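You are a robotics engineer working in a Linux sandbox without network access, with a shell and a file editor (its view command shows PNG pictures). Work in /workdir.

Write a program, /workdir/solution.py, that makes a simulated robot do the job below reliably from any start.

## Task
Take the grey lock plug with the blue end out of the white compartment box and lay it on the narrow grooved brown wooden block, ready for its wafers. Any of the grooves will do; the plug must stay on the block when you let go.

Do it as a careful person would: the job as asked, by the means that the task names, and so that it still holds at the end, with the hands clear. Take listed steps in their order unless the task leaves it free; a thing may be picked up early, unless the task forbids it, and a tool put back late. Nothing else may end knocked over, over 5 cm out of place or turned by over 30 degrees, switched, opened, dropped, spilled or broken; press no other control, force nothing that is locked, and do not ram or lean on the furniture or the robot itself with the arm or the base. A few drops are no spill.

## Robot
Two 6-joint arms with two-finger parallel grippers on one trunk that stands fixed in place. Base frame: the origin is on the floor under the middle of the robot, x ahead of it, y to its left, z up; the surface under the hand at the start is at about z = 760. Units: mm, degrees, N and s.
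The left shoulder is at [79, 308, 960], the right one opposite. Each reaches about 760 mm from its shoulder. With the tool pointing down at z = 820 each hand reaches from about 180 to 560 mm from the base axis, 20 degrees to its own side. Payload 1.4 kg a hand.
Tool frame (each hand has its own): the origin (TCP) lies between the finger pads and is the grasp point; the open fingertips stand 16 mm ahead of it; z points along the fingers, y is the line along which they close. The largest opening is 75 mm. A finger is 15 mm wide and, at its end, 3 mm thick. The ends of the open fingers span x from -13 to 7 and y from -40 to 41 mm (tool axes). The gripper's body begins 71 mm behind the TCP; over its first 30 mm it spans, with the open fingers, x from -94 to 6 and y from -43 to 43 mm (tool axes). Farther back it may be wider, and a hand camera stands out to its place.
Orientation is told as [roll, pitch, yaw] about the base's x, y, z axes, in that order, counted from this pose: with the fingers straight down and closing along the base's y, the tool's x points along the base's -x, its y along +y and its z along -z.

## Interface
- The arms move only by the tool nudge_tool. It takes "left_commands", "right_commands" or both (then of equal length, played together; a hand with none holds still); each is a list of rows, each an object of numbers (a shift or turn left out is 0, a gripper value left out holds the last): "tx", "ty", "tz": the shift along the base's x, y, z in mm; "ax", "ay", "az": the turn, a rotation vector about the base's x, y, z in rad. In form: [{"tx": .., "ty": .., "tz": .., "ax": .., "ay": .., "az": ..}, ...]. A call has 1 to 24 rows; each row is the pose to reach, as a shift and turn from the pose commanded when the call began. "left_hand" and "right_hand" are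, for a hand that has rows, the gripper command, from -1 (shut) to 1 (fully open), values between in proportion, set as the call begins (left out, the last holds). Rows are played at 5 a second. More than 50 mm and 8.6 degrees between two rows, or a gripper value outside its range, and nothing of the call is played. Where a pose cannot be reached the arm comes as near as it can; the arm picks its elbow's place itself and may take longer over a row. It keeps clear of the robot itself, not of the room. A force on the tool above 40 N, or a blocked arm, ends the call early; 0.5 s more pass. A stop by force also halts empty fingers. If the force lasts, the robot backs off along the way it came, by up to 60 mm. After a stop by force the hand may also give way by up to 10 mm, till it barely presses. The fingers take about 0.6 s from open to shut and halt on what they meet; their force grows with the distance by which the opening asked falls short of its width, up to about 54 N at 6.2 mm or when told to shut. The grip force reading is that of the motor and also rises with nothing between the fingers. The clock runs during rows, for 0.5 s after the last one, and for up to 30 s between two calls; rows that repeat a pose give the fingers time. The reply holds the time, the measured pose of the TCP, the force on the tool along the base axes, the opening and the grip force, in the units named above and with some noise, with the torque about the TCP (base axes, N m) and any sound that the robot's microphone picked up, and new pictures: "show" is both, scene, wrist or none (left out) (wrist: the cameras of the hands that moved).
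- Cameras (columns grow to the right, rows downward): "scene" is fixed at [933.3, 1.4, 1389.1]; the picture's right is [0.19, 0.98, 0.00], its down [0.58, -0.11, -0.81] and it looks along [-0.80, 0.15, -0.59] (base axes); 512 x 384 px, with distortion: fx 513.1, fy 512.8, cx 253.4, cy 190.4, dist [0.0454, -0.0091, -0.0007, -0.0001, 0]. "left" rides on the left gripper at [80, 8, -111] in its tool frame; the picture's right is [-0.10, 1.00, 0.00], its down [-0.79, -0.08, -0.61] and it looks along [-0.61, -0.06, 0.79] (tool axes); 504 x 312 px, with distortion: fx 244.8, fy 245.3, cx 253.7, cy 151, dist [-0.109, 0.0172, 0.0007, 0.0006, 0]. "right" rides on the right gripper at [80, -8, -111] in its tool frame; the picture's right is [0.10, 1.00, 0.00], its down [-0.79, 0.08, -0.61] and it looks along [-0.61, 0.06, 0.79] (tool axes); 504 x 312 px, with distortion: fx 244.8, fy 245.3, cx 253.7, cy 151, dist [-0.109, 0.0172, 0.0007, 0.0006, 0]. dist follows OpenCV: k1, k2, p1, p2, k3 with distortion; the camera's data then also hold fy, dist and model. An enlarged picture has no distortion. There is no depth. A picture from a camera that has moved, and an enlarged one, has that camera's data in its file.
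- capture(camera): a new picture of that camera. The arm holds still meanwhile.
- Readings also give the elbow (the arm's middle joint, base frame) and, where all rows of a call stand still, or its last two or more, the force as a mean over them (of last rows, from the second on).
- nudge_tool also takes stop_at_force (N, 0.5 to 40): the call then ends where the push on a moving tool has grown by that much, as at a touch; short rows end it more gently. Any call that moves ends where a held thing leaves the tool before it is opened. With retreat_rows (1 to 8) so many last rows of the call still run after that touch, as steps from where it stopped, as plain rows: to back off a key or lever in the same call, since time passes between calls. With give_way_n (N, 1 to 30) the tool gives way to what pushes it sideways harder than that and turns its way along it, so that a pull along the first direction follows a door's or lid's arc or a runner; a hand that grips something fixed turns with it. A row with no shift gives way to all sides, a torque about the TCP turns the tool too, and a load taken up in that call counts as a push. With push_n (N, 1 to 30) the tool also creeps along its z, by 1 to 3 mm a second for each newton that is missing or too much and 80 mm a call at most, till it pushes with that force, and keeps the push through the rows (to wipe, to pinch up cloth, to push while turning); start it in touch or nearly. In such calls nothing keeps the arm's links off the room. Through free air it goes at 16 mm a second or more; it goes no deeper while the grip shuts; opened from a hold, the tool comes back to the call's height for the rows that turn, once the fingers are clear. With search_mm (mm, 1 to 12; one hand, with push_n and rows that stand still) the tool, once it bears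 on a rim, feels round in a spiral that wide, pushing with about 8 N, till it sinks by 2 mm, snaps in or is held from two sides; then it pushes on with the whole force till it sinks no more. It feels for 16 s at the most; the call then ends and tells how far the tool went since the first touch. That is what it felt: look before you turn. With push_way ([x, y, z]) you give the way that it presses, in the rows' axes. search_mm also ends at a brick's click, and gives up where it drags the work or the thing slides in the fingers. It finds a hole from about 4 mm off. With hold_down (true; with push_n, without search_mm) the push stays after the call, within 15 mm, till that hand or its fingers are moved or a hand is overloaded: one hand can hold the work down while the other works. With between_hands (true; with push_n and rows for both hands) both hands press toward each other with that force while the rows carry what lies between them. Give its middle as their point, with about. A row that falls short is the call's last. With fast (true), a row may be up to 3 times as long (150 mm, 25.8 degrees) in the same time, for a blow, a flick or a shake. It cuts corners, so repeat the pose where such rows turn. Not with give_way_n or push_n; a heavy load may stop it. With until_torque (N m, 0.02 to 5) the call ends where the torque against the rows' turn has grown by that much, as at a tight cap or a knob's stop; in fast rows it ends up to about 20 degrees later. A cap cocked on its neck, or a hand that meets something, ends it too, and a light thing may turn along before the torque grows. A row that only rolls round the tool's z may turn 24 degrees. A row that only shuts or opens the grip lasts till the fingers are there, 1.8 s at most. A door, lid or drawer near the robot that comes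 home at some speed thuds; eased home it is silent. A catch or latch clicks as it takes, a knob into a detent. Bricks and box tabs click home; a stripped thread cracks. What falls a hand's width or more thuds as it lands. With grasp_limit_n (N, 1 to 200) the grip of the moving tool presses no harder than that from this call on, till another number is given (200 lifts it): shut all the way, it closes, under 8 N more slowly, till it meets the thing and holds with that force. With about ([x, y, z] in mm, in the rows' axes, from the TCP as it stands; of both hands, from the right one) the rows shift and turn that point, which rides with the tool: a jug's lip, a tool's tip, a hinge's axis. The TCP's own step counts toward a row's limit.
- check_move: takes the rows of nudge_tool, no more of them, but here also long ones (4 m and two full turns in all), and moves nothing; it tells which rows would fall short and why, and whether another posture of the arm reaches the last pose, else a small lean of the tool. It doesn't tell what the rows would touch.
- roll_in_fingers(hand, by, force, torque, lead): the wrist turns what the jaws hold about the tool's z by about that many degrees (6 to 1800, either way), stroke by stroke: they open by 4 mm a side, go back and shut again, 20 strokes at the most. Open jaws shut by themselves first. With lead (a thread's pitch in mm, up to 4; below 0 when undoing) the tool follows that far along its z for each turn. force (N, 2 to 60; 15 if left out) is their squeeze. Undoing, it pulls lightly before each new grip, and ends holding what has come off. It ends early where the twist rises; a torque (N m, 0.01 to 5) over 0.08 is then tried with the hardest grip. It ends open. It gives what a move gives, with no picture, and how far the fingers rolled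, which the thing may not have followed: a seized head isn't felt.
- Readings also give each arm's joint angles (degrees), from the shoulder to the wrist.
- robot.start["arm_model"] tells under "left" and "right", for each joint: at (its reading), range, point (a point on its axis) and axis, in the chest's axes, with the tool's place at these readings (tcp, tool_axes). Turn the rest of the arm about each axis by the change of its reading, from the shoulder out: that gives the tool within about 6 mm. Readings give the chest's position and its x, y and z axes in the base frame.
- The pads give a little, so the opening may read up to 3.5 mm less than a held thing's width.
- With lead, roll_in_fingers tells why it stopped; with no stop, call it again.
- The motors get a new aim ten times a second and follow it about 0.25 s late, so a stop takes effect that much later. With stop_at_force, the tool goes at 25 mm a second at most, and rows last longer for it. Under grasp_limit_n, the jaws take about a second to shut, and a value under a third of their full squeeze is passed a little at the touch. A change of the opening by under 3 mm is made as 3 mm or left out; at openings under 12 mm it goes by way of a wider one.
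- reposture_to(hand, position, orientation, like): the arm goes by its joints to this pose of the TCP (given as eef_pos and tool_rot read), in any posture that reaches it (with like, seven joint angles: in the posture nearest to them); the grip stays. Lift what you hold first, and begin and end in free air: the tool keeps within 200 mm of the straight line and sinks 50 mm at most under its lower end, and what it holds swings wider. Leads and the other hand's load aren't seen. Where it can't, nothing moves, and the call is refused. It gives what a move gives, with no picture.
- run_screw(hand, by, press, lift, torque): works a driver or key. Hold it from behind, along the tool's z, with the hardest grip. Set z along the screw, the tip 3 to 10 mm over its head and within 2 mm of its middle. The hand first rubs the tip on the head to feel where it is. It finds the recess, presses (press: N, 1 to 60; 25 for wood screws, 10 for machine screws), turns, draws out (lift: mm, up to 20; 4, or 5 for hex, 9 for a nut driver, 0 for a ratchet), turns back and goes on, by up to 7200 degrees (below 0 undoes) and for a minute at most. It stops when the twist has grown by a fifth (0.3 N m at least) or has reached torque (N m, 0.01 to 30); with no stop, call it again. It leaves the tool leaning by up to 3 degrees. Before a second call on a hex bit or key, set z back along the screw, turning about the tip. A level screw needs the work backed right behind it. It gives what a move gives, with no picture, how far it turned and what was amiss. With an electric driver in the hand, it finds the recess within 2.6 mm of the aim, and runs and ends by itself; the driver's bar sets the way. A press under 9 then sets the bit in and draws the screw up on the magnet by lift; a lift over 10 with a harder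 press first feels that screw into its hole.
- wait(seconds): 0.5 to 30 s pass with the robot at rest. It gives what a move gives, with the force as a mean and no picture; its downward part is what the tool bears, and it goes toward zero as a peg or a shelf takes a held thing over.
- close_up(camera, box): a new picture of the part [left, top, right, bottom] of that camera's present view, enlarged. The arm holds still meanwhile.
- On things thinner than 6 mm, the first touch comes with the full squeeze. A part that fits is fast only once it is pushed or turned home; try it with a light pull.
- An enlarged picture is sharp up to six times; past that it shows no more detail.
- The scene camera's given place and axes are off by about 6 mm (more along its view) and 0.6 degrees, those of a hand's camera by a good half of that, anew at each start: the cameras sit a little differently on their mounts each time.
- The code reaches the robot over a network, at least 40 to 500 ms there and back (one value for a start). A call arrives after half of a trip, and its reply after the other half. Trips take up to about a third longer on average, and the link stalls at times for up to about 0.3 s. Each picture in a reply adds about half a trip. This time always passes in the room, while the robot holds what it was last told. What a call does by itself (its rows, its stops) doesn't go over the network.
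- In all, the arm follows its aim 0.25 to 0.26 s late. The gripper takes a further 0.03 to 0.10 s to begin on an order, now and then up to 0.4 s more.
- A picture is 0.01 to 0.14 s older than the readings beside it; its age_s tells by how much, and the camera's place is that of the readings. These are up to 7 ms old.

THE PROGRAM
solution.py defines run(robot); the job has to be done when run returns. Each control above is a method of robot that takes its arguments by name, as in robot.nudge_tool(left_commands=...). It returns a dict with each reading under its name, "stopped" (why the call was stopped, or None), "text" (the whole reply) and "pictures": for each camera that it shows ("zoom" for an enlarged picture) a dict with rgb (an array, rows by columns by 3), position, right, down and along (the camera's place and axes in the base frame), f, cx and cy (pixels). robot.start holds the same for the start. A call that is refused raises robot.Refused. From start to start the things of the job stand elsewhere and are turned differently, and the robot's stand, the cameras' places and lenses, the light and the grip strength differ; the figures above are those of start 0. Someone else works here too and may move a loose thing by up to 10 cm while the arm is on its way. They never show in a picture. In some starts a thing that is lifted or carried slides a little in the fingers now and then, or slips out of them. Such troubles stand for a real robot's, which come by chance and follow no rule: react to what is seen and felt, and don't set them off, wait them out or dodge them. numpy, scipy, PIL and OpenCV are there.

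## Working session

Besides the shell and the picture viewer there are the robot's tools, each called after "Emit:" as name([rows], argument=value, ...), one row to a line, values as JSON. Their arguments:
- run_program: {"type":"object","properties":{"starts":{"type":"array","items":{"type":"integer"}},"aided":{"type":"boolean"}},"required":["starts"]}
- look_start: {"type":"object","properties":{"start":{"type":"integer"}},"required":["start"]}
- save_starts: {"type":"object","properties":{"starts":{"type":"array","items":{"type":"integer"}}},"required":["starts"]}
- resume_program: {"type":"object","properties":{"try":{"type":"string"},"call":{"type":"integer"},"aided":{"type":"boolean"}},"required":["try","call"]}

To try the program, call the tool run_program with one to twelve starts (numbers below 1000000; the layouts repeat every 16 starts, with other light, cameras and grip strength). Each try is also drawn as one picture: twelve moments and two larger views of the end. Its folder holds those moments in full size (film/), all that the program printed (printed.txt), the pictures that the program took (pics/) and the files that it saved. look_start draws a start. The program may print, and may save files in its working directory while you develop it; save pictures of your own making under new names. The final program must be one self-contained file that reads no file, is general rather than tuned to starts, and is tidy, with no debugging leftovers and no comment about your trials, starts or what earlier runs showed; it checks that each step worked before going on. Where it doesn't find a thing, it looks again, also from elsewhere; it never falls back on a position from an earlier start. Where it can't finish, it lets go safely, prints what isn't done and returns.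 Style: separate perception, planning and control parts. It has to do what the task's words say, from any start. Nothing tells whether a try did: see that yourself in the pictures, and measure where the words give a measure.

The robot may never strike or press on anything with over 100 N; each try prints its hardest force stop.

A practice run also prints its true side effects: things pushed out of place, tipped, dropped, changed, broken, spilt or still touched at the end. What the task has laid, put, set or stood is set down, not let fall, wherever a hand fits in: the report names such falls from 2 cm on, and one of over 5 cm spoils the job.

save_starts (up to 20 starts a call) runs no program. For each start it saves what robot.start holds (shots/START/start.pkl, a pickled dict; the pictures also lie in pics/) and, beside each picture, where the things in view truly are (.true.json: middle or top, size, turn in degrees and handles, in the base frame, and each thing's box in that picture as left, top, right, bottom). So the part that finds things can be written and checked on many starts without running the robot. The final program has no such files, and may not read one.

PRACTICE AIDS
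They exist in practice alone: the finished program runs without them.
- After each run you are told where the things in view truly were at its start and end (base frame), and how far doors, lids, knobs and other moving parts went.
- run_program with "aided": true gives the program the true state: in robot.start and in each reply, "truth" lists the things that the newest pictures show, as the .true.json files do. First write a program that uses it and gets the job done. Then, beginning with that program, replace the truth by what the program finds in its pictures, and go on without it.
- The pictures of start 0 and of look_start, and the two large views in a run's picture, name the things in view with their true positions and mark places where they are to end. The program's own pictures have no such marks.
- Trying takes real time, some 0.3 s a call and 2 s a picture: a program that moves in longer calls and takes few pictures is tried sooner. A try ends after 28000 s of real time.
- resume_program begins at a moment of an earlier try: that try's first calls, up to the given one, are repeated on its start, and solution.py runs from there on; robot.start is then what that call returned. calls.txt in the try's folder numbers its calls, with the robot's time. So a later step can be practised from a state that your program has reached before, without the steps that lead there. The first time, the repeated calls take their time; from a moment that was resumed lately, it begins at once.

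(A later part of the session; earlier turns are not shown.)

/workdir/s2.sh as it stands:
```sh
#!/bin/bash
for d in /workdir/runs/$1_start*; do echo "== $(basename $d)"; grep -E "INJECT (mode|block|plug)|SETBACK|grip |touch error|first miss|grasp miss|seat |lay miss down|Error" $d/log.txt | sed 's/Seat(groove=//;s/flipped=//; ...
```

Emit:
run_program(starts=[64,65,66,67,68,69,70,71])

```text
start 64: the program ran to its end; ended at 71 s after 70 calls; force stops 0; side effects: none; picture: runs/029_start64/film.png
truly, at the start (base frame, mm): lock plug middle [380.0, -23.0, 770.0], turned -135.0 degrees; grooved block middle [288.0, -125.0, 769.0], turned 31.0 degrees; key ring middle [313.0, -274.0, 781.0], turned to 17.8 degrees (shut -150.0, open 150.0); key pair middle [279.0, -263.0, 785.0], turned 156.0 degrees; second key middle [336.0, -276.0, 779.0], turned to 1.8 degrees (shut -150.0, open 150.0); second key middle [322.0, -257.0, 769.0], turned to 24.1 degrees (shut -150.0, open 150.0); key ring middle [307.0, -227.0, 764.0], turned to -39.6 degrees (shut -150.0, open 150.0); key pair middle [291.0, -197.0, 764.0], turned 131.0 degrees; second key middle [354.0, -289.0, 775.0], turned to 39.9 degrees (shut -150.0, open 150.0); second key middle [314.0, -249.0, 763.0], turned to 32.5 degrees (shut -150.0, open 150.0); second key middle [291.0, -300.0, 784.0], turned to 19.4 degrees (shut -150.0, open 150.0); key ring middle [306.0, -318.0, 788.0], turned to -6.8 degrees (shut -150.0, open 150.0); key pair middle [313.0, -292.0, 777.0], turned 67.0 degrees; second key middle [282.0, -319.0, 794.0], turned to 47.5 degrees (shut -150.0, open 150.0); key pair middle [242.0, -218.0, 779.0], turned 83.0 degrees; second key middle [252.0, -223.0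, 769.0], turned to 51.1 degrees (shut -150.0, open 150.0)
truly, at the end (base frame, mm): lock plug middle [293.0, -124.0, 778.0], turned -150.0 degrees; grooved block middle [290.0, -126.0, 769.0], turned 31.0 degrees; key pair middle [291.0, -197.0, 764.0], turned 131.0 degrees; key middle [198.0, -133.0, 763.0], turned 65.0 degrees; second key middle [252.0, -223.0, 769.0], turned to 51.1 degrees (shut -150.0, open 150.0); key pair middle [242.0, -218.0, 779.0], turned 83.0 degrees; key ring middle [307.0, -227.0, 764.0], turned to -39.6 degrees (shut -150.0, open 150.0); key middle [262.0, -228.0, 763.0], turned -38.0 degrees; key ring middle [231.0, -226.0, 769.0], turned to -28.9 degrees (shut -150.0, open 150.0); key pair middle [196.0, -227.0, 769.0], turned -168.0 degrees; second key middle [314.0, -249.0, 763.0], turned to 32.5 degrees (shut -150.0, open 150.0); key pair middle [279.0, -263.0, 785.0], turned 156.0 degrees; key ring middle [230.0, -250.0, 774.0], turned to -40.8 degrees (shut -150.0, open 150.0); second key middle [322.0, -257.0, 769.0], turned to 24.1 degrees (shut -150.0, open 150.0); high-window wafer middle [285.0, 16.0, 761.0], turned -142.0 degrees; key ring middle [313.0, -274.0, 781.0], turned to 17.8 degrees (shut -150.0, open 150.0)
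truly, parts that move: key ring turns from -150 (shut) to 150 (open) degrees: 17.8 at the start, 17.8 to 17.8 on the way, 17.8 at the end; second key turns from -150 (shut) to 150 (open) degrees: 1.8 at the start, 1.8 to 1.8 on the way, 1.8 at the end; second key turns from -150 (shut) to 150 (open) degrees: 24.1 at the start, 24.1 to 24.1 on the way, 24.1 at the end; key ring turns from -150 (shut) to 150 (open) degrees: -39.6 at the start, -39.6 to -39.6 on the way, -39.6 at the end; second key turns from -150 (shut) to 150 (open) degrees: 39.9 at the start, 39.9 to 39.9 on the way, 39.9 at the end; second key turns from -150 (shut) to 150 (open) degrees: 32.5 at the start, 32.5 to 32.5 on the way, 32.5 at the end; second key turns from -150 (shut) to 150 (open) degrees: 19.4 at the start, 19.4 to 19.4 on the way, 19.4 at the end; key ring turns from -150 (shut) to 150 (open) degrees: -6.8 at the start, -6.8 to -6.8 on the way, -6.8 at the end

start 65: the program ran to its end; ended at 56 s after 63 calls; force stops 0; side effects: none; picture: runs/029_start65/film.png
truly, at the start (base frame, mm): lock plug middle [450.0, 48.0, 770.0], turned -135.0 degrees; grooved block middle [380.0, -40.0, 769.0], turned 110.0 degrees; key pair middle [313.0, -147.0, 779.0], turned 83.0 degrees; key ring middle [301.0, -179.0, 774.0], turned to -40.8 degrees (shut -150.0, open 150.0); key ring middle [302.0, -155.0, 769.0], turned to -28.9 degrees (shut -150.0, open 150.0); key pair middle [267.0, -156.0, 769.0], turned -168.0 degrees; second key middle [323.0, -152.0, 769.0], turned to 51.1 degrees (shut -150.0, open 150.0); key pair middle [349.0, -192.0, 785.0], turned 157.0 degrees; second key middle [285.0, -196.0, 771.0], turned to 9.0 degrees (shut -150.0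, open 150.0); key middle [333.0, -157.0, 763.0], turned -38.0 degrees; key middle [273.0, -165.0, 763.0], turned 166.0 degrees; second key middle [352.0, -248.0, 794.0], turned to 47.5 degrees (shut -150.0, open 150.0); second key middle [300.0, -218.0, 771.0], turned to 0.5 degrees (shut -150.0, open 150.0); key middle [318.0, -216.0, 767.0], turned -108.0 degrees; second key middle [334.0, -224.0, 775.0], turned to -29.4 degrees (shut -150.0, open 150.0); second key middle [362.0, -229.0, 784.0], turned to 19.4 degrees (shut -150.0, open 150.0)
truly, at the end (base frame, mm): lock plug middle [381.0, -37.0, 778.0], turned -71.0 degrees; grooved block middle [381.0, -39.0, 769.0], turned 109.0 degrees; high-window wafer middle [361.0, 53.0, 763.0], turned 36.0 degrees; high-window wafer middle [382.0, 56.0, 762.0], turned 60.0 degrees; key pair middle [361.0, -126.0, 764.0], turned 131.0 degrees; high-window wafer middle [363.0, 56.0, 762.0], turned 71.0 degrees; high-window wafer middle [371.0, 58.0, 762.0], turned 83.0 degrees; high-window wafer middle [371.0, 64.0, 765.0], turned 43.0 degrees; high-window wafer middle [387.0, 63.0, 763.0], turned -136.0 degrees; high-window wafer middle [382.0, 66.0, 763.0], turned -161.0 degrees; high-window wafer middle [363.0, 62.0, 761.0], turned -4.0 degrees; high-window wafer middle [376.0, 65.0, 762.0], turned -107.0 degrees; high-window wafer middle [364.0, 69.0, 763.0], turned -9.0 degrees; high-window wafer middle [380.0, 72.0, 764.0], turned 103.0 degrees; high-window wafer middle [352.0, 69.0, 763.0], turned -29.0 degrees; high-window wafer middle [358.0, 69.0, 762.0], turned 4.0 degrees
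truly, parts that move: key ring turns from -150 (shut) to 150 (open) degrees: -40.8 at the start, -40.8 to -40.8 on the way, -40.8 at the end; key ring turns from -150 (shut) to 150 (open) degrees: -28.9 at the start, -28.9 to -28.9 on the way, -28.9 at the end; second key turns from -150 (shut) to 150 (open) degrees: 51.1 at the start, 51.1 to 51.1 on the way, 51.1 at the end; second key turns from -150 (shut) to 150 (open) degrees: 9 at the start, 9 to 9 on the way, 9 at the end; second key turns from -150 (shut) to 150 (open) degrees: 47.5 at the start, 47.5 to 47.5 on the way, 47.5 at the end; second key turns from -150 (shut) to 150 (open) degrees: 0.5 at the start, 0.5 to 0.5 on the way, 0.5 at the end; second key turns from -150 (shut) to 150 (open) degrees: -29.4 at the start, -29.4 to -29.4 on the way, -29.4 at the end; second key turns from -150 (shut) to 150 (open) degrees: 19.4 at the start, 19.4 to 19.4 on the way, 19.4 at the end

start 66: the program ran to its end; ended at 52 s after 56 calls; force stops 0; side effects: none; picture: runs/029_start66/film.png
truly, at the start (base frame, mm): lock plug middle [415.0, 12.0, 770.0], turned -135.0 degrees; grooved block middle [356.0, -123.0, 769.0], turned 52.0 degrees; key pair middle [278.0, -183.0, 779.0], turned 83.0 degrees; key pair middle [314.0, -228.0, 785.0], turned 156.0 degrees; second key middle [288.0, -188.0, 769.0], turned to 51.1 degrees (shut -150.0, open 150.0); key ring middle [266.0, -214.0, 774.0], turned to -40.8 degrees (shut -150.0, open 150.0); key ring middle [267.0, -190.0, 769.0], turned to -28.9 degrees (shut -150.0, open 150.0); second key middle [317.0, -283.0, 794.0], turned to 47.5 degrees (shut -150.0, open 150.0); key pair middle [231.0, -192.0, 769.0], turned -168.0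 degrees; key ring middle [348.0, -239.0, 781.0], turned to 17.8 degrees (shut -150.0, open 150.0); key middle [297.0, -192.0, 763.0], turned -38.0 degrees; second key middle [327.0, -265.0, 784.0], turned to 19.4 degrees (shut -150.0, open 150.0); second key middle [249.0, -231.0, 771.0], turned to 9.0 degrees (shut -150.0, open 150.0); key pair middle [326.0, -161.0, 764.0], turned 131.0 degrees; second key middle [299.0, -259.0, 775.0], turned to -29.4 degrees (shut -150.0, open 150.0); key ring middle [300.0, -297.0, 793.0], turned to -21.3 degrees (shut -150.0, open 150.0)
truly, at the end (base frame, mm): lock plug middle [359.0, -122.0, 778.0], turned -128.0 degrees; grooved block middle [357.0, -123.0, 769.0], turned 52.0 degrees; key pair middle [326.0, -161.0, 764.0], turned 131.0 degrees; key ring middle [342.0, -192.0, 764.0], turned to -39.6 degrees (shut -150.0, open 150.0); second key middle [288.0, -188.0, 769.0], turned to 51.1 degrees (shut -150.0, open 150.0); key pair middle [278.0, -183.0, 779.0], turned 83.0 degrees; second key middle [349.0, -214.0, 763.0], turned to 32.5 degrees (shut -150.0, open 150.0); second key middle [357.0, -222.0, 769.0], turned to 24.1 degrees (shut -150.0, open 150.0); key pair middle [314.0, -228.0, 785.0], turned 156.0 degrees; key middle [297.0, -192.0, 763.0], turned -38.0 degrees; key ring middle [348.0, -239.0, 781.0], turned to 17.8 degrees (shut -150.0, open 150.0); second key middle [372.0, -241.0, 779.0], turned to 1.8 degrees (shut -150.0, open 150.0); key ring middle [267.0, -190.0, 769.0], turned to -28.9 degrees (shut -150.0, open 150.0); key ring middle [368.0, -242.0, 769.0], turned to -35.6 degrees (shut -150.0, open 150.0); key ring middle [266.0, -214.0, 774.0], turned to -40.8 degrees (shut -150.0,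 open 150.0); key pair middle [231.0, -192.0, 769.0], turned -168.0 degrees
truly, parts that move: second key turns from -150 (shut) to 150 (open) degrees: 51.1 at the start, 51.1 to 51.1 on the way, 51.1 at the end; key ring turns from -150 (shut) to 150 (open) degrees: -40.8 at the start, -40.8 to -40.8 on the way, -40.8 at the end; key ring turns from -150 (shut) to 150 (open) degrees: -28.9 at the start, -28.9 to -28.9 on the way, -28.9 at the end; second key turns from -150 (shut) to 150 (open) degrees: 47.5 at the start, 47.5 to 47.5 on the way, 47.5 at the end; key ring turns from -150 (shut) to 150 (open) degrees: 17.8 at the start, 17.8 to 17.8 on the way, 17.8 at the end; second key turns from -150 (shut) to 150 (open) degrees: 19.4 at the start, 19.4 to 19.4 on the way, 19.4 at the end; second key turns from -150 (shut) to 150 (open) degrees: 9 at the start, 9 to 9 on the way, 9 at the end; second key turns from -150 (shut) to 150 (open) degrees: -29.4 at the start, -29.4 to -29.4 on the way, -29.4 at the end

start 67: the program ran to its end; ended at 72 s after 54 calls; force stops 0; side effects: none; picture: runs/029_start67/film.png
truly, at the start (base frame, mm): lock plug middle [415.0, 12.0, 770.0], turned -135.0 degrees; grooved block middle [326.0, -76.0, 769.0], turned 26.0 degrees; key pair middle [278.0, -183.0, 779.0], turned 83.0 degrees; second key middle [288.0, -188.0, 769.0], turned to 51.1 degrees (shut -150.0, open 150.0); key pair middle [314.0, -228.0, 785.0], turned 157.0 degrees; key ring middle [267.0, -190.0, 769.0], turned to -28.9 degrees (shut -150.0, open 150.0); key ring middle [266.0, -214.0, 774.0], turned to -40.8 degrees (shut -150.0, open 150.0); key pair middle [326.0, -161.0, 764.0], turned 131.0 degrees; key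 middle [297.0, -192.0, 763.0], turned -38.0 degrees; key pair middle [231.0, -192.0, 769.0], turned -168.0 degrees; key ring middle [348.0, -238.0, 781.0], turned to 17.8 degrees (shut -150.0, open 150.0); key ring middle [342.0, -192.0, 764.0], turned to -39.6 degrees (shut -150.0, open 150.0); key middle [238.0, -201.0, 763.0], turned 166.0 degrees; second key middle [327.0, -264.0, 784.0], turned to 19.4 degrees (shut -150.0, open 150.0); second key middle [357.0, -222.0, 769.0], turned to 24.1 degrees (shut -150.0, open 150.0); second key middle [317.0, -283.0, 794.0], turned to 47.5 degrees (shut -150.0, open 150.0)
truly, at the end (base frame, mm): lock plug middle [325.0, -75.0, 778.0], turned 26.0 degrees; grooved block middle [326.0, -75.0, 769.0], turned 26.0 degrees; key pair middle [326.0, -161.0, 764.0], turned 131.0 degrees; high-window wafer middle [325.0, 17.0, 763.0], turned 36.0 degrees; high-window wafer middle [346.0, 20.0, 762.0], turned 60.0 degrees; high-window wafer middle [336.0, 23.0, 762.0], turned 83.0 degrees; high-window wafer middle [336.0, 29.0, 765.0], turned 43.0 degrees; key middle [234.0, -98.0, 763.0], turned 65.0 degrees; high-window wafer middle [352.0, 27.0, 763.0], turned -136.0 degrees; high-window wafer middle [347.0, 30.0, 763.0], turned -161.0 degrees; second key middle [288.0, -188.0, 769.0], turned to 51.1 degrees (shut -150.0, open 150.0); high-window wafer middle [329.0, 34.0, 763.0], turned -9.0 degrees; high-window wafer middle [317.0, 33.0, 763.0], turned -29.0 degrees; high-window wafer middle [345.0, 37.0, 764.0], turned 103.0 degrees; key pair middle [278.0, -183.0, 779.0], turned 83.0 degrees; key ring middle [342.0, -192.0, 764.0], turned to -39.6 degrees (shut -150.0, open 150.0)
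truly, parts that move: second key turns from -150 (shut) to 150 (open) degrees: 51.1 at the start, 51.1 to 51.1 on the way, 51.1 at the end; key ring turns from -150 (shut) to 150 (open) degrees: -28.9 at the start, -28.9 to -28.9 on the way, -28.9 at the end; key ring turns from -150 (shut) to 150 (open) degrees: -40.8 at the start, -40.8 to -40.8 on the way, -40.8 at the end; key ring turns from -150 (shut) to 150 (open) degrees: 17.8 at the start, 17.8 to 17.8 on the way, 17.8 at the end; key ring turns from -150 (shut) to 150 (open) degrees: -39.6 at the start, -39.6 to -39.6 on the way, -39.6 at the end; second key turns from -150 (shut) to 150 (open) degrees: 19.4 at the start, 19.4 to 19.4 on the way, 19.4 at the end; second key turns from -150 (shut) to 150 (open) degrees: 24.1 at the start, 24.1 to 24.1 on the way, 24.1 at the end; second key turns from -150 (shut) to 150 (open) degrees: 47.5 at the start, 47.5 to 47.5 on the way, 47.5 at the end

start 68: the program ran to its end; ended at 60 s after 56 calls; force stops 0; side effects: none; picture: runs/029_start68/film.png
truly, at the start (base frame, mm): lock plug middle [415.0, 12.0, 770.0], turned -135.0 degrees; grooved block middle [275.0, -52.0, 769.0], turned 29.0 degrees; key pair middle [278.0, -183.0, 779.0], turned 83.0 degrees; second key middle [288.0, -188.0, 769.0], turned to 51.1 degrees (shut -150.0, open 150.0); key pair middle [314.0, -228.0, 785.0], turned 157.0 degrees; key ring middle [267.0, -190.0, 769.0], turned to -28.9 degrees (shut -150.0, open 150.0); key pair middle [326.0, -161.0, 764.0], turned 131.0 degrees; key middle [297.0, -192.0, 763.0], turned -38.0 degrees; key ring middle [266.0, -214.0, 774.0], turned to -40.8 degrees (shut -150.0, open 150.0); key pair middle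 [231.0, -192.0, 769.0], turned -168.0 degrees; key ring middle [342.0, -192.0, 764.0], turned to -39.6 degrees (shut -150.0, open 150.0); high-window wafer middle [322.0, 61.0, 761.0], turned 22.0 degrees; key ring middle [348.0, -238.0, 781.0], turned to 17.8 degrees (shut -150.0, open 150.0); high-window wafer middle [346.0, 60.0, 762.0], turned 0.0 degrees; high-window wafer middle [320.0, 52.0, 761.0], turned -142.0 degrees; high-window wafer middle [350.0, 53.0, 763.0], turned 16.0 degrees
truly, at the end (base frame, mm): lock plug middle [273.0, -53.0, 778.0], turned 28.0 degrees; grooved block middle [275.0, -52.0, 769.0], turned 29.0 degrees; key middle [234.0, -98.0, 763.0], turned 65.0 degrees; high-window wafer middle [325.0, 17.0, 763.0], turned 36.0 degrees; high-window wafer middle [327.0, 21.0, 762.0], turned 71.0 degrees; high-window wafer middle [317.0, 33.0, 763.0], turned -29.0 degrees; high-window wafer middle [336.0, 23.0, 762.0], turned 83.0 degrees; high-window wafer middle [328.0, 27.0, 761.0], turned -4.0 degrees; high-window wafer middle [336.0, 29.0, 765.0], turned 43.0 degrees; high-window wafer middle [322.0, 34.0, 762.0], turned 4.0 degrees; high-window wafer middle [329.0, 34.0, 763.0], turned -9.0 degrees; high-window wafer middle [346.0, 20.0, 762.0], turned 60.0 degrees; high-window wafer middle [320.0, 39.0, 763.0], turned -85.0 degrees; high-window wafer middle [312.0, 42.0, 761.0], turned -141.0 degrees; high-window wafer middle [341.0, 29.0, 762.0], turned -107.0 degrees; high-window wafer middle [331.0, 39.0, 763.0], turned 20.0 degrees
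truly, parts that move: second key turns from -150 (shut) to 150 (open) degrees: 51.1 at the start, 51.1 to 51.1 on the way, 51.1 at the end; key ring turns from -150 (shut) to 150 (open) degrees: -28.9 at the start, -28.9 to -28.9 on the way, -28.9 at the end; key ring turns from -150 (shut) to 150 (open) degrees: -40.8 at the start, -40.8 to -40.8 on the way, -40.8 at the end; key ring turns from -150 (shut) to 150 (open) degrees: -39.6 at the start, -39.6 to -39.6 on the way, -39.6 at the end; key ring turns from -150 (shut) to 150 (open) degrees: 17.8 at the start, 17.8 to 17.8 on the way, 17.8 at the end; second key turns from -150 (shut) to 150 (open) degrees: 51.1 at the start, 51.1 to 51.1 on the way, 51.1 at the end; second key turns from -150 (shut) to 150 (open) degrees: 24.1 at the start, 24.1 to 24.1 on the way, 24.1 at the end; second key turns from -150 (shut) to 150 (open) degrees: 32.5 at the start, 32.5 to 32.5 on the way, 32.5 at the end

start 69: the program ran to its end; ended at 58 s after 55 calls; force stops 0; side effects: none; picture: runs/029_start69/film.png
truly, at the start (base frame, mm): lock plug middle [415.0, 12.0, 770.0], turned -135.0 degrees; grooved block middle [267.0, -54.0, 769.0], turned 47.0 degrees; key pair middle [314.0, -228.0, 785.0], turned 156.0 degrees; key ring middle [348.0, -239.0, 781.0], turned to 17.8 degrees (shut -150.0, open 150.0); second key middle [372.0, -241.0, 779.0], turned to 1.8 degrees (shut -150.0, open 150.0); second key middle [317.0, -283.0, 794.0], turned to 47.5 degrees (shut -150.0, open 150.0); second key middle [327.0, -265.0, 784.0], turned to 19.4 degrees (shut -150.0, open 150.0); key ring middle [341.0, -282.0, 788.0], turned to -6.8 degrees (shut -150.0, open 150.0); second key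 middle [357.0, -222.0, 769.0], turned to 24.1 degrees (shut -150.0, open 150.0); key pair middle [349.0, -257.0, 777.0], turned 67.0 degrees; key pair middle [278.0, -183.0, 779.0], turned 83.0 degrees; key ring middle [342.0, -192.0, 764.0], turned to -39.6 degrees (shut -150.0, open 150.0); key pair middle [329.0, -286.0, 789.0], turned 24.0 degrees; key pair middle [362.0, -311.0, 794.0], turned -53.0 degrees; second key middle [349.0, -214.0, 763.0], turned to 32.5 degrees (shut -150.0, open 150.0); key pair middle [326.0, -161.0, 764.0], turned 131.0 degrees
truly, at the end (base frame, mm): lock plug middle [268.0, -53.0, 778.0], turned -133.0 degrees; grooved block middle [267.0, -54.0, 769.0], turned 47.0 degrees; key middle [234.0, -98.0, 763.0], turned 65.0 degrees; high-window wafer middle [325.0, 17.0, 763.0], turned 36.0 degrees; high-window wafer middle [327.0, 21.0, 762.0], turned 71.0 degrees; high-window wafer middle [317.0, 33.0, 763.0], turned -29.0 degrees; high-window wafer middle [336.0, 22.0, 762.0], turned 83.0 degrees; high-window wafer middle [328.0, 27.0, 761.0], turned -4.0 degrees; high-window wafer middle [322.0, 34.0, 762.0], turned 4.0 degrees; high-window wafer middle [336.0, 29.0, 765.0], turned 43.0 degrees; high-window wafer middle [329.0, 34.0, 763.0], turned -9.0 degrees; high-window wafer middle [320.0, 39.0, 763.0], turned -85.0 degrees; high-window wafer middle [312.0, 42.0, 761.0], turned -141.0 degrees; high-window wafer middle [346.0, 20.0, 762.0], turned 60.0 degrees; high-window wafer middle [331.0, 39.0, 763.0], turned 20.0 degrees; high-window wafer middle [341.0, 29.0, 762.0], turned -107.0 degrees
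truly, parts that move: key ring turns from -150 (shut) to 150 (open) degrees: 17.8 at the start, 17.8 to 17.8 on the way, 17.8 at the end; second key turns from -150 (shut) to 150 (open) degrees: 1.8 at the start, 1.8 to 1.8 on the way, 1.8 at the end; second key turns from -150 (shut) to 150 (open) degrees: 47.5 at the start, 47.5 to 47.5 on the way, 47.5 at the end; second key turns from -150 (shut) to 150 (open) degrees: 19.4 at the start, 19.4 to 19.4 on the way, 19.4 at the end; key ring turns from -150 (shut) to 150 (open) degrees: -6.8 at the start, -6.8 to -6.8 on the way, -6.8 at the end; second key turns from -150 (shut) to 150 (open) degrees: 24.1 at the start, 24.1 to 24.1 on the way, 24.1 at the end; key ring turns from -150 (shut) to 150 (open) degrees: -39.6 at the start, -39.6 to -39.6 on the way, -39.6 at the end; second key turns from -150 (shut) to 150 (open) degrees: 32.5 at the start, 32.5 to 32.5 on the way, 32.5 at the end

start 70: the program ran to its end; ended at 58 s after 56 calls; force stops 0; side effects: none; picture: runs/029_start70/film.png
truly, at the start (base frame, mm): lock plug middle [450.0, -23.0, 770.0], turned -135.0 degrees; grooved block middle [326.0, -87.0, 769.0], turned -95.0 degrees; key pair middle [313.0, -218.0, 779.0], turned 83.0 degrees; key pair middle [349.0, -263.0, 785.0], turned 156.0 degrees; key ring middle [301.0, -250.0, 774.0], turned to -40.8 degrees (shut -150.0, open 150.0); second key middle [323.0, -223.0, 769.0], turned to 51.1 degrees (shut -150.0, open 150.0); key ring middle [302.0, -226.0, 769.0], turned to -28.9 degrees (shut -150.0, open 150.0); second key middle [352.0, -319.0, 794.0], turned to 47.5 degrees (shut -150.0, open 150.0); key pair middle [266.0, -227.0, 769.0], turned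 -168.0 degrees; key ring middle [384.0, -274.0, 781.0], turned to 17.8 degrees (shut -150.0, open 150.0); key middle [333.0, -228.0, 763.0], turned -38.0 degrees; second key middle [362.0, -300.0, 784.0], turned to 19.4 degrees (shut -150.0, open 150.0); second key middle [285.0, -267.0, 771.0], turned to 9.0 degrees (shut -150.0, open 150.0); second key middle [334.0, -295.0, 775.0], turned to -29.4 degrees (shut -150.0, open 150.0); key middle [318.0, -286.0, 767.0], turned -108.0 degrees; key pair middle [361.0, -197.0, 764.0], turned 131.0 degrees
truly, at the end (base frame, mm): lock plug middle [325.0, -85.0, 778.0], turned -95.0 degrees; grooved block middle [325.0, -87.0, 769.0], turned -95.0 degrees; high-window wafer middle [361.0, -18.0, 763.0], turned 36.0 degrees; high-window wafer middle [363.0, -15.0, 762.0], turned 71.0 degrees; key middle [269.0, -133.0, 763.0], turned 65.0 degrees; high-window wafer middle [371.0, -13.0, 762.0], turned 83.0 degrees; high-window wafer middle [352.0, -2.0, 763.0], turned -29.0 degrees; high-window wafer middle [371.0, -7.0, 765.0], turned 43.0 degrees; high-window wafer middle [363.0, -9.0, 761.0], turned -4.0 degrees; high-window wafer middle [382.0, -15.0, 762.0], turned 60.0 degrees; high-window wafer middle [364.0, -1.0, 763.0], turned -9.0 degrees; high-window wafer middle [358.0, -1.0, 762.0], turned 4.0 degrees; high-window wafer middle [356.0, 4.0, 763.0], turned -85.0 degrees; high-window wafer middle [376.0, -6.0, 762.0], turned -107.0 degrees; high-window wafer middle [347.0, 7.0, 761.0], turned -141.0 degrees; high-window wafer middle [366.0, 4.0, 763.0], turned 20.0 degrees
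truly, parts that move: key ring turns from -150 (shut) to 150 (open) degrees: -40.8 at the start, -40.8 to -40.8 on the way, -40.8 at the end; second key turns from -150 (shut) to 150 (open) degrees: 51.1 at the start, 51.1 to 51.1 on the way, 51.1 at the end; key ring turns from -150 (shut) to 150 (open) degrees: -28.9 at the start, -28.9 to -28.9 on the way, -28.9 at the end; second key turns from -150 (shut) to 150 (open) degrees: 47.5 at the start, 47.5 to 47.5 on the way, 47.5 at the end; key ring turns from -150 (shut) to 150 (open) degrees: 17.8 at the start, 17.8 to 17.8 on the way, 17.8 at the end; second key turns from -150 (shut) to 150 (open) degrees: 19.4 at the start, 19.4 to 19.4 on the way, 19.4 at the end; second key turns from -150 (shut) to 150 (open) degrees: 9 at the start, 9 to 9 on the way, 9 at the end; second key turns from -150 (shut) to 150 (open) degrees: -29.4 at the start, -29.4 to -29.4 on the way, -29.4 at the end

start 71: the program ran to its end; ended at 75 s after 56 calls; force stops 0; side effects: none; picture: runs/029_start71/film.png
truly, at the start (base frame, mm): lock plug middle [415.0, 12.0, 770.0], turned -135.0 degrees; grooved block middle [313.0, -42.0, 769.0], turned -125.0 degrees; high-window wafer middle [322.0, 61.0, 761.0], turned 22.0 degrees; high-window wafer middle [346.0, 60.0, 762.0], turned 0.0 degrees; high-window wafer middle [320.0, 52.0, 761.0], turned -142.0 degrees; high-window wafer middle [350.0, 53.0, 763.0], turned 16.0 degrees; high-window wafer middle [345.0, 46.0, 763.0], turned 0.0 degrees; high-window wafer middle [331.0, 47.0, 761.0], turned 180.0 degrees; high-window wafer middle [320.0, 39.0, 763.0], turned -85.0 degrees; high-window wafer middle [331.0, 39.0, 763.0], turned 20.0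 degrees; high-window wafer middle [312.0, 42.0, 761.0], turned -141.0 degrees; high-window wafer middle [340.0, 42.0, 763.0], turned -98.0 degrees; high-window wafer middle [345.0, 37.0, 764.0], turned 103.0 degrees; high-window wafer middle [329.0, 34.0, 763.0], turned -9.0 degrees; high-window wafer middle [317.0, 33.0, 763.0], turned -29.0 degrees; high-window wafer middle [336.0, 29.0, 765.0], turned 43.0 degrees
truly, at the end (base frame, mm): lock plug middle [314.0, -39.0, 778.0], turned -126.0 degrees; grooved block middle [313.0, -41.0, 769.0], turned -125.0 degrees; high-window wafer middle [325.0, 17.0, 763.0], turned 36.0 degrees; high-window wafer middle [327.0, 21.0, 762.0], turned 71.0 degrees; high-window wafer middle [336.0, 23.0, 762.0], turned 83.0 degrees; high-window wafer middle [336.0, 29.0, 765.0], turned 43.0 degrees; high-window wafer middle [346.0, 20.0, 762.0], turned 60.0 degrees; high-window wafer middle [328.0, 27.0, 761.0], turned -4.0 degrees; high-window wafer middle [317.0, 33.0, 763.0], turned -29.0 degrees; high-window wafer middle [329.0, 34.0, 763.0], turned -9.0 degrees; high-window wafer middle [322.0, 34.0, 762.0], turned 4.0 degrees; high-window wafer middle [341.0, 29.0, 762.0], turned -107.0 degrees; high-window wafer middle [352.0, 27.0, 763.0], turned -136.0 degrees; high-window wafer middle [347.0, 30.0, 763.0], turned -161.0 degrees; high-window wafer middle [320.0, 39.0, 763.0], turned -85.0 degrees; high-window wafer middle [331.0, 39.0, 763.0], turned 20.0 degrees
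truly, parts that move: second key turns from -150 (shut) to 150 (open) degrees: 51.1 at the start, 51.1 to 51.1 on the way, 51.1 at the end; key ring turns from -150 (shut) to 150 (open) degrees: -28.9 at the start, -28.9 to -28.9 on the way, -28.9 at the end; key ring turns from -150 (shut) to 150 (open) degrees: -40.8 at the start, -40.8 to -40.8 on the way, -40.8 at the end; key ring turns from -150 (shut) to 150 (open) degrees: 17.8 at the start, 17.8 to 17.8 on the way, 17.8 at the end; key ring turns from -150 (shut) to 150 (open) degrees: -39.6 at the start, -39.6 to -39.6 on the way, -39.6 at the end; second key turns from -150 (shut) to 150 (open) degrees: 19.4 at the start, 19.4 to 19.4 on the way, 19.4 at the end; second key turns from -150 (shut) to 150 (open) degrees: 47.5 at the start, 47.5 to 47.5 on the way, 47.5 at the end
```

```bash
cd /workdir && ./s2.sh 029 600; ls runs/029_start64 runs/029_start64/film
```

```text
== 029_start64
[7] grip  -90,12.0,0)|[22] first miss [-0.2,-0.1,-4.3]|[26] touch error -0.35|[26] grasp miss [-0.3,0.2,-0.8]|[30] seat  0.0,False,0,0)|[50] lay miss down [-0.6,-1.1,-9.1]|[64] lay miss down [-0.9,-2.6,1.6]|

== 029_start65
[8] grip  -90,12.0,0)|[29] first miss [-0.4,-1.6,-9.2]|[34] touch error -0.27|[34] grasp miss [0.1,1.3,-0.7]|[39] seat  0.0,False,0,0)|[57] lay miss down [0.1,-1.2,0.2]|

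== 029_start66
[7] grip  -90,12.0,0)|[24] first miss [0.3,0.9,-2.5]|[27] touch error -0.03|[27] grasp miss [-0.3,-0.1,-0.5]|[32] seat  0.0,False,0,0)|[50] lay miss down [-0.3,-2.0,0.4]|

== 029_start67
[7] grip  -90,12.0,0)|[23] first miss [-0.2,-0.6,-4.8]|[27] touch error -0.63|[27] grasp miss [0.3,-0.9,-0.6]|[32] seat  0.0,True,0,0)|[48] lay miss down [-0.2,-0.0,0.1]|

== 029_start68
[8] grip  -90,12.0,0)|[22] first miss [-0.7,-0.5,-2.9]|[26] touch error -0.22|[26] grasp miss [-1.1,-0.7,-0.8]|[31] seat  0.0,True,0,0)|[50] lay miss down [-0.6,-1.5,0.4]|

== 029_start69
[8] grip  -90,12.0,0)|[23] first miss [0.1,0.5,-4.2]|[26] touch error -0.84|[26] grasp miss [-0.2,2.7,-0.5]|[31] seat  0.0,False,0,0)|[49] lay miss down [-0.1,-1.0,0.8]|

== 029_start70
[8] grip  -90,12.0,0)|[23] first miss [-2.2,-0.7,-1.5]|[28] touch error 0.65|[28] grasp miss [0.1,-0.6,-0.5]|[33] seat  0.0,False,0,0)|[50] lay miss down [-0.9,-0.7,1.3]|

== 029_start71
[8] grip  -90,12.0,0)|[23] first miss [-1.0,-0.4,-3.7]|[26] touch error 0.43|[26] grasp miss [-0.9,1.0,-0.5]|[31] seat  0.0,False,0,0)|[50] lay miss down [0.1,-1.2,0.6]|

runs/029_start64:
calls.txt
film
film.png
log.pkl
log.txt
pics
printed.txt
solution.py

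runs/029_start64/film:
00_0s.png
01_0s.png
02_8s.png
03_14s.png
04_20s.png
05_30s.png
06_36s.png
07_46s.png
08_53s.png
09_59s.png
10_71s.png
11_71s.png
```

View /workdir/runs/029_start64/film.png

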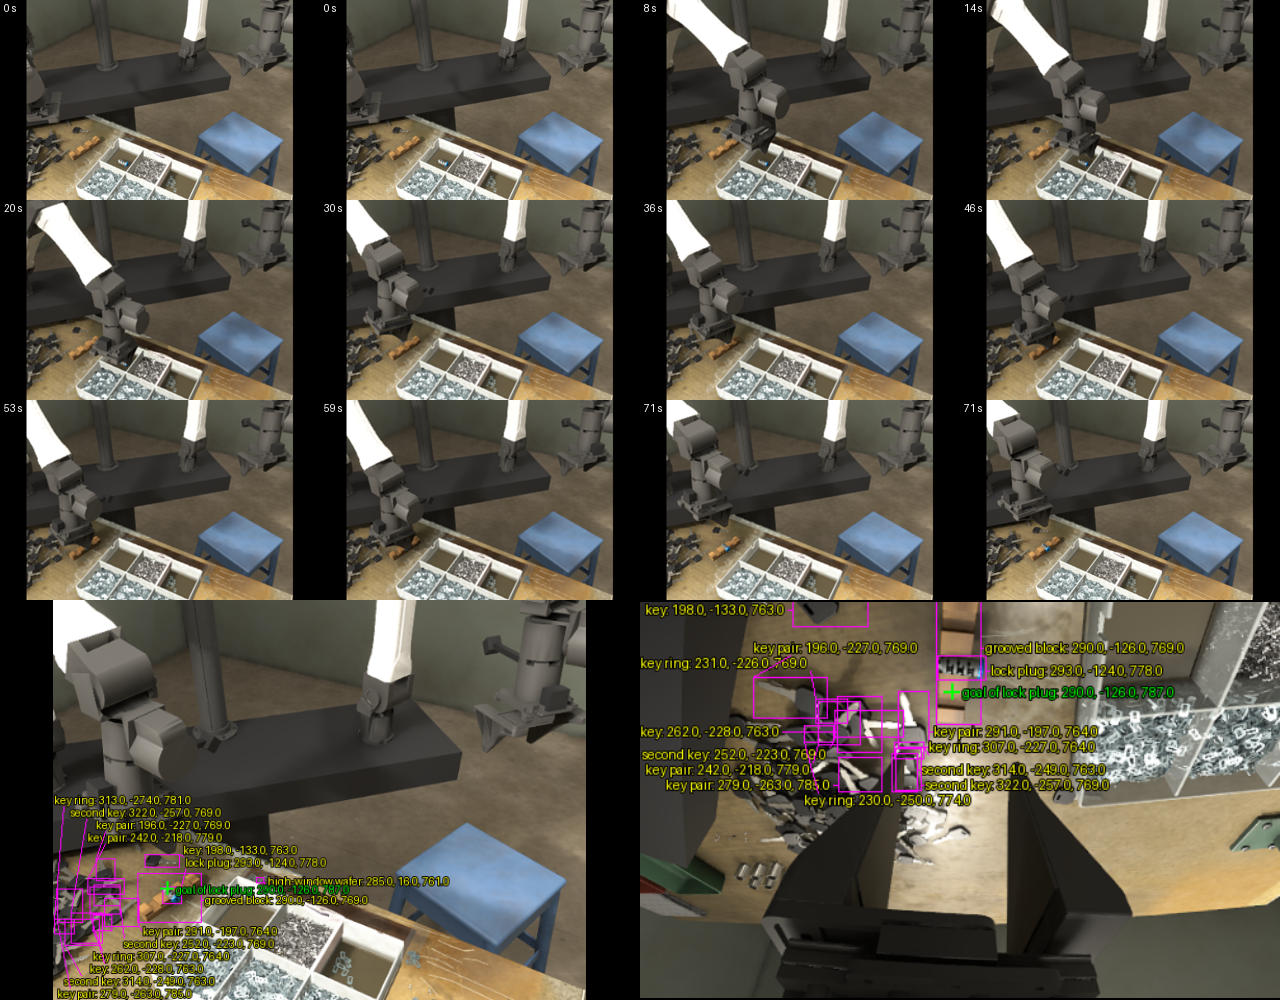

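```bash
cd /workdir && awk -F'[][]' '$2>=26' runs/029_start64/log.txt | cut -c1-220; cat show.sh
```

```text
[26]   mv r n=1 d=[0.0, 0.0, 9.9]  -> [370.6, -10.9, 785.0] [6.0, -11.4, -41.8] F[0.4, 0.7, 2.9] o=41.1 g=0.0   
[26] touch error -0.35
[26] grasp miss [-0.3, 0.2, -0.8]
[27]   mv r n=5 d=[0.0, 0.0, 0.0] {'right_hand': -1.0} -> [370.1, -11.1, 784.8] [5.9, -11.4, -41.7] F[-0.2, 0.8, 2.0] o=32.1 g=53.6   
[27] held [-0.9, 0.0, 14.1] [-168.2, 0.0, 90.0]
[28]   mv r n=6 d=[4.9, 5.0, 68.0]  -> [372.4, -10.6, 839.3] [5.9, -11.4, -41.7] F[3.1, 2.9, -1.8] o=32.1 g=54.0   
[29] held_plug_in fit 0.68 0.88 [375.6, -11.0, 826.0] [0.4, -5.8, 49.5]
[29] held [-0.5, 0.0, 13.8] [-168.2, 0.0, 90.0]
[30]   chk every row is in reach
[30] seat  Seat(groove=0.0, flipped=False, pitch=0, roll=0)
[31]   mv r n=9 d=[-75.6, -111.1, 3.7]  -> [298.2, -116.1, 849.8] [-0.5, -11.6, -58.6] F[2.1, 2.2, 0.1] o=32.1 g=54.3   
[32] held_plug_in fit 0.72 0.88 [300.8, -118.9, 836.7] [0.3, 0.4, 31.3]
[32] held [-0.8, 0.0, 13.6] [-168.2, 0.0, 90.0]
[33] block fit 0.63 0.87 [281.0, -113.4, 779.0] [3.5, -0.2, 34.4]
[34]   mv r n=2 d=[-18.0, 4.6, 0.0]  -> [280.6, -115.4, 849.9] [-0.3, -9.0, -56.4] F[3.8, 1.7, -1.7] o=32.1 g=54.3   
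[35] block fit 0.70 0.94 [280.1, -110.0, 779.7] [3.6, -2.1, 34.9]
[36]   mv r n=1 d=[-2.1, 7.4, 0.0]  -> [278.5, -108.6, 849.9] [2.0, -8.1, -55.3] F[3.6, 2.0, -0.3] o=32.1 g=54.1   
[37] block fit 0.66 0.82 [280.3, -110.2, 779.5] [3.3, -1.0, 34.6]
[38]   chk every row is in reach
[39]   mv r n=4 d=[0.9, 0.4, -34.9]  -> [279.9, -105.6, 819.8] [2.0, -8.2, -55.4] F[1.2, 0.3, 1.2] o=32.1 g=54.4   
[40] held_plug_in fit 0.75 0.88 [283.3, -107.6, 806.6] [3.7, -2.0, 34.9]
[40] held [-0.9, -0.0, 13.4] [-168.2, 0.0, 90.0]
[41] block fit 0.72 0.76 [280.7, -112.3, 778.6] [3.2, -1.3, 34.2]
[42]   mv r n=5 d=[-0.8, -4.6, -19.9]  -> [278.6, -108.9, 798.6] [1.3, -8.6, -55.8] F[0.6, 0.1, 2.8] o=32.1 g=53.7   
[43] block fit 0.55 0.76 [276.6, -108.2, 776.1] [5.1, -0.7, 34.7]
[44]   mv r n=7 d=[-3.1, 3.0, -1.5]  -> [276.7, -107.0, 798.3] [0.7, -7.6, -55.6] F[-1.0, -0.3, 3.8] o=32.1 g=54.2   
[44] lay miss [-0.7, 0.3, -9.0]
[45]   mv r n=3 d=[0.0, 0.0, -7.0]  -> [277.0, -107.2, 797.8] [0.7, -7.6, -55.7] F[-2.1, -0.3, 7.8] o=32.1 g=53.5   
[46]   mv r n=3 d=[0.0, 0.0, -7.0]  -> [276.8, -106.6, 797.5] [0.8, -7.6, -55.6] F[-2.3, 0.2, 14.7] o=32.1 g=53.8   
[47]   mv r n=3 d=[0.0, 0.0, -7.0]  -> [277.1, -106.5, 796.8] [0.8, -7.6, -55.5] F[-3.8, -1.9, 20.2] o=32.1 g=54.1   
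[48]   mv r n=1 d=[0.0, 0.0, 19.5]  -> [276.9, -106.2, 798.5] [0.9, -7.5, -55.5] F[0.1, 0.3, 4.7] o=32.1 g=53.6   
[49] held_plug_in fit 0.72 0.88 [279.4, -108.1, 785.3] [4.4, -0.9, 34.7]
[49] held [-0.9, -0.0, 13.3] [-168.2, 0.0, 90.0]
[50] block fit 0.65 0.74 [282.3, -115.4, 778.5] [7.2, -2.7, 33.8]
[50] lay miss down [-0.6, -1.1, -9.1]
[51]   mv r n=3 d=[4.9, 5.0, 32.0]  -> [277.2, -106.2, 821.3] [1.3, -7.1, -55.6] F[-0.5, 0.9, -2.7] o=32.1 g=53.8   
[52] held_plug_in fit 0.78 0.88 [279.9, -108.0, 808.2] [4.8, -1.3, 34.5]
[52] held [-1.0, 0.0, 13.2] [-168.2, 0.0, 90.0]
[53] block fit 0.71 0.76 [281.6, -112.6, 779.3] [3.1, -1.3, 33.9]
[54]   mv r n=5 d=[3.8, -5.3, -21.0]  -> [283.0, -106.5, 806.3] [2.2, -8.4, -56.3] F[1.4, -0.4, 1.3] o=32.1 g=54.6   
[55]   mv r n=6 d=[-1.0, -4.9, -6.1]  -> [283.3, -111.4, 800.8] [2.4, -8.4, -56.7] F[0.1, 1.3, 1.4] o=32.1 g=53.8   
[56] block fit 0.67 0.70 [281.8, -114.2, 778.7] [3.3, -0.6, 33.8]
[57]   mv r n=7 d=[-2.1, -1.6, -0.8]  -> [280.9, -113.6, 799.5] [0.6, -8.6, -56.3] F[-0.6, 0.2, 1.2] o=32.1 g=54.3   
[58]   mv r n=7 d=[1.4, 0.6, 0.1]  -> [282.2, -112.0, 801.1] [0.6, -8.6, -56.2] F[-0.7, 0.1, 1.6] o=32.1 g=53.6   
[58] lay miss [-0.4, -0.4, -9.5]
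[59]   mv r n=3 d=[0.0, 0.0, -7.0]  -> [283.3, -112.1, 796.6] [0.7, -8.6, -56.2] F[-1.7, 0.4, 3.6] o=32.1 g=54.0   
[60]   mv r n=3 d=[0.0, 0.0, -7.0]  -> [283.6, -111.5, 791.9] [0.7, -8.6, -56.2] F[-0.9, 0.2, 6.0] o=32.1 g=53.5   
[61]   mv r n=3 d=[0.0, 0.0, -7.0]  -> [283.7, -111.4, 791.1] [0.7, -8.6, -56.1] F[-2.3, -0.8, 12.8] o=32.1 g=53.8   
[62]   mv r n=1 d=[0.0, 0.0, 11.0]  -> [283.9, -111.3, 792.2] [0.7, -8.6, -56.1] F[0.0, 0.2, 4.5] o=32.1 g=53.8   
[63] held_plug_in fit 0.70 0.88 [286.4, -113.5, 778.8] [3.3, -0.7, 34.0]
[63] held [-0.9, 0.0, 13.2] [-168.2, 0.0, 90.0]
[64] block fit 0.63 0.81 [282.3, -114.0, 780.4] [4.3, -1.3, 34.4]
[64] lay miss down [-0.9, -2.6, 1.6]
[65]   mv r n=3 d=[0.0, 0.0, 0.0] {'right_hand': 0.33333333333333326} -> [283.2, -111.5, 791.3] [0.8, -8.6, -56.1] F[0.8, 0.4, 2.4] o=50.1 g=0.1   
[66]   mv r n=4 d=[5.0, 4.9, 45.0]  -> [284.9, -111.1, 828.9] [1.1, -8.5, -56.2] F[1.3, 2.3, -2.4] o=50.1 g=0.1   
[67] plug fit 0.72 1.00 [286.6, -111.6, 779.2] [0.9, -4.0, 34.1]
[68] block fit 0.70 0.82 [282.9, -113.9, 779.1] [3.3, -0.9, 33.7]
[69]   mv r n=3 d=[0.0, 0.0, 21.7]  -> [284.2, -111.7, 849.6] [1.2, -8.5, -56.2] F[1.4, 0.7, -2.6] o=50.1 g=0.0   
[70]   mv r n=6 d=[0.0, 0.0, 50.4]  -> [285.6, -110.2, 899.2] [1.0, -8.5, -56.0] F[0.8, -1.3, -2.9] o=50.1 g=0.0   
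#!/bin/bash
# show.sh run from to
awk -v a=$2 -v b=$3 '{n=substr($1,2)+0; if(n<a||n>b)next} /true grooved/{k=$5$6$7$8; if(k==p)next; p=k} /true lock/{k2=$5$6$7$8$9; if(k2==p2)next; p2=k2} {print}' /workdir/runs/$1/log.txt | sed 's/, /,/g;s/  */ /g;s/right_hand//' | cut -c1-150
```

```bash
cd /workdir && cat dev.py; ls
```

```text
import glob,pickle,numpy as np,cv2,json,os,sys
SRC=''.join(open(f).read() for f in sorted(glob.glob('/workdir/src/*.py')))
exec(compile(SRC,'SRC','exec'),globals())
def draw(view,items,size=None,k=2):
    im=cv2.resize((255*(view.rgb/255)**0.7).astype(np.uint8),None,fx=k,fy=k,interpolation=cv2.INTER_CUBIC)
    for shape,pose,col in items:
        eye=pose.inverse().apply(view.pose.p); P,_=shape.edges(eye); ok=shape.unhidden(P,eye); uv=view.project(pose.apply(P)); ok&=view.shows(uv)
        for u in uv[ok]: cv2.circle(im,tuple(np.rint(((u+.5)*k-.5)*8).astype(int).tolist()),10,col,-1,cv2.LINE_AA,3)
    return im if size is None else cv2.resize(im,size,interpolation=cv2.INTER_AREA)
def sheet(ims,cols,path='/tmp/m.png'):
    h=max(i.shape[0] for i in ims); w=max(i.shape[1] for i in ims)
    S=np.zeros((h*((len(ims)+cols-1)//cols),w*cols,3),np.uint8)
    for j,i in enumerate(ims): S[(j//cols)*h:(j//cols)*h+i.shape[0],(j%cols)*w:(j%cols)*w+i.shape[1]]=i
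    cv2.imwrite(path,S[...,::-1])
def label(im,t):
    cv2.putText(im,t,(4,16),0,0.55,(255,255,0),2); return im
def pic(r): return list(r['pictures'].values())[0]
def load(run):
    out=[]
    for n,name,d,args,res in pickle.load(open(glob.glob(f'/workdir/runs/{run}*/log.pkl')[0] if not run.endswith('.pkl') else run,'rb')):
        if name=='view': out.append((n,name,d,args,None)); continue
        v=View(dict(rgb=d['rgb'],f=d['focal'][0],fy=d['focal'][1],cx=d['centre'][0],cy=d['centre'][1],dist=d['radial']),Pose(d['R'],d['p']))
        v.covered=np.unpackbits(d['covered'])[:v.covered.size].reshape(v.covered.shape)
        out.append((n,name,v,[Pose(*a) if isinstance(a,tuple) else a for a in args],res and Fit(Pose(res[0],res[1]),res[2],1)))
    return out
def fs(f): return 'None' if not f else f"{f.support:.2f} {f.seen:.2f} {f.pose.p.round(1)} {Rotation.from_matrix(f.pose.R).as_euler('xyz',degrees=True).round(1)}"
build.sh
dev.py
hook.py
inject.py
kin.py
mont.py
pics
runs
s2.sh
shots
show.sh
solution.py
src
src_side
src_v16
src_v19
src_v26
src_v28
start0
summ.sh
```

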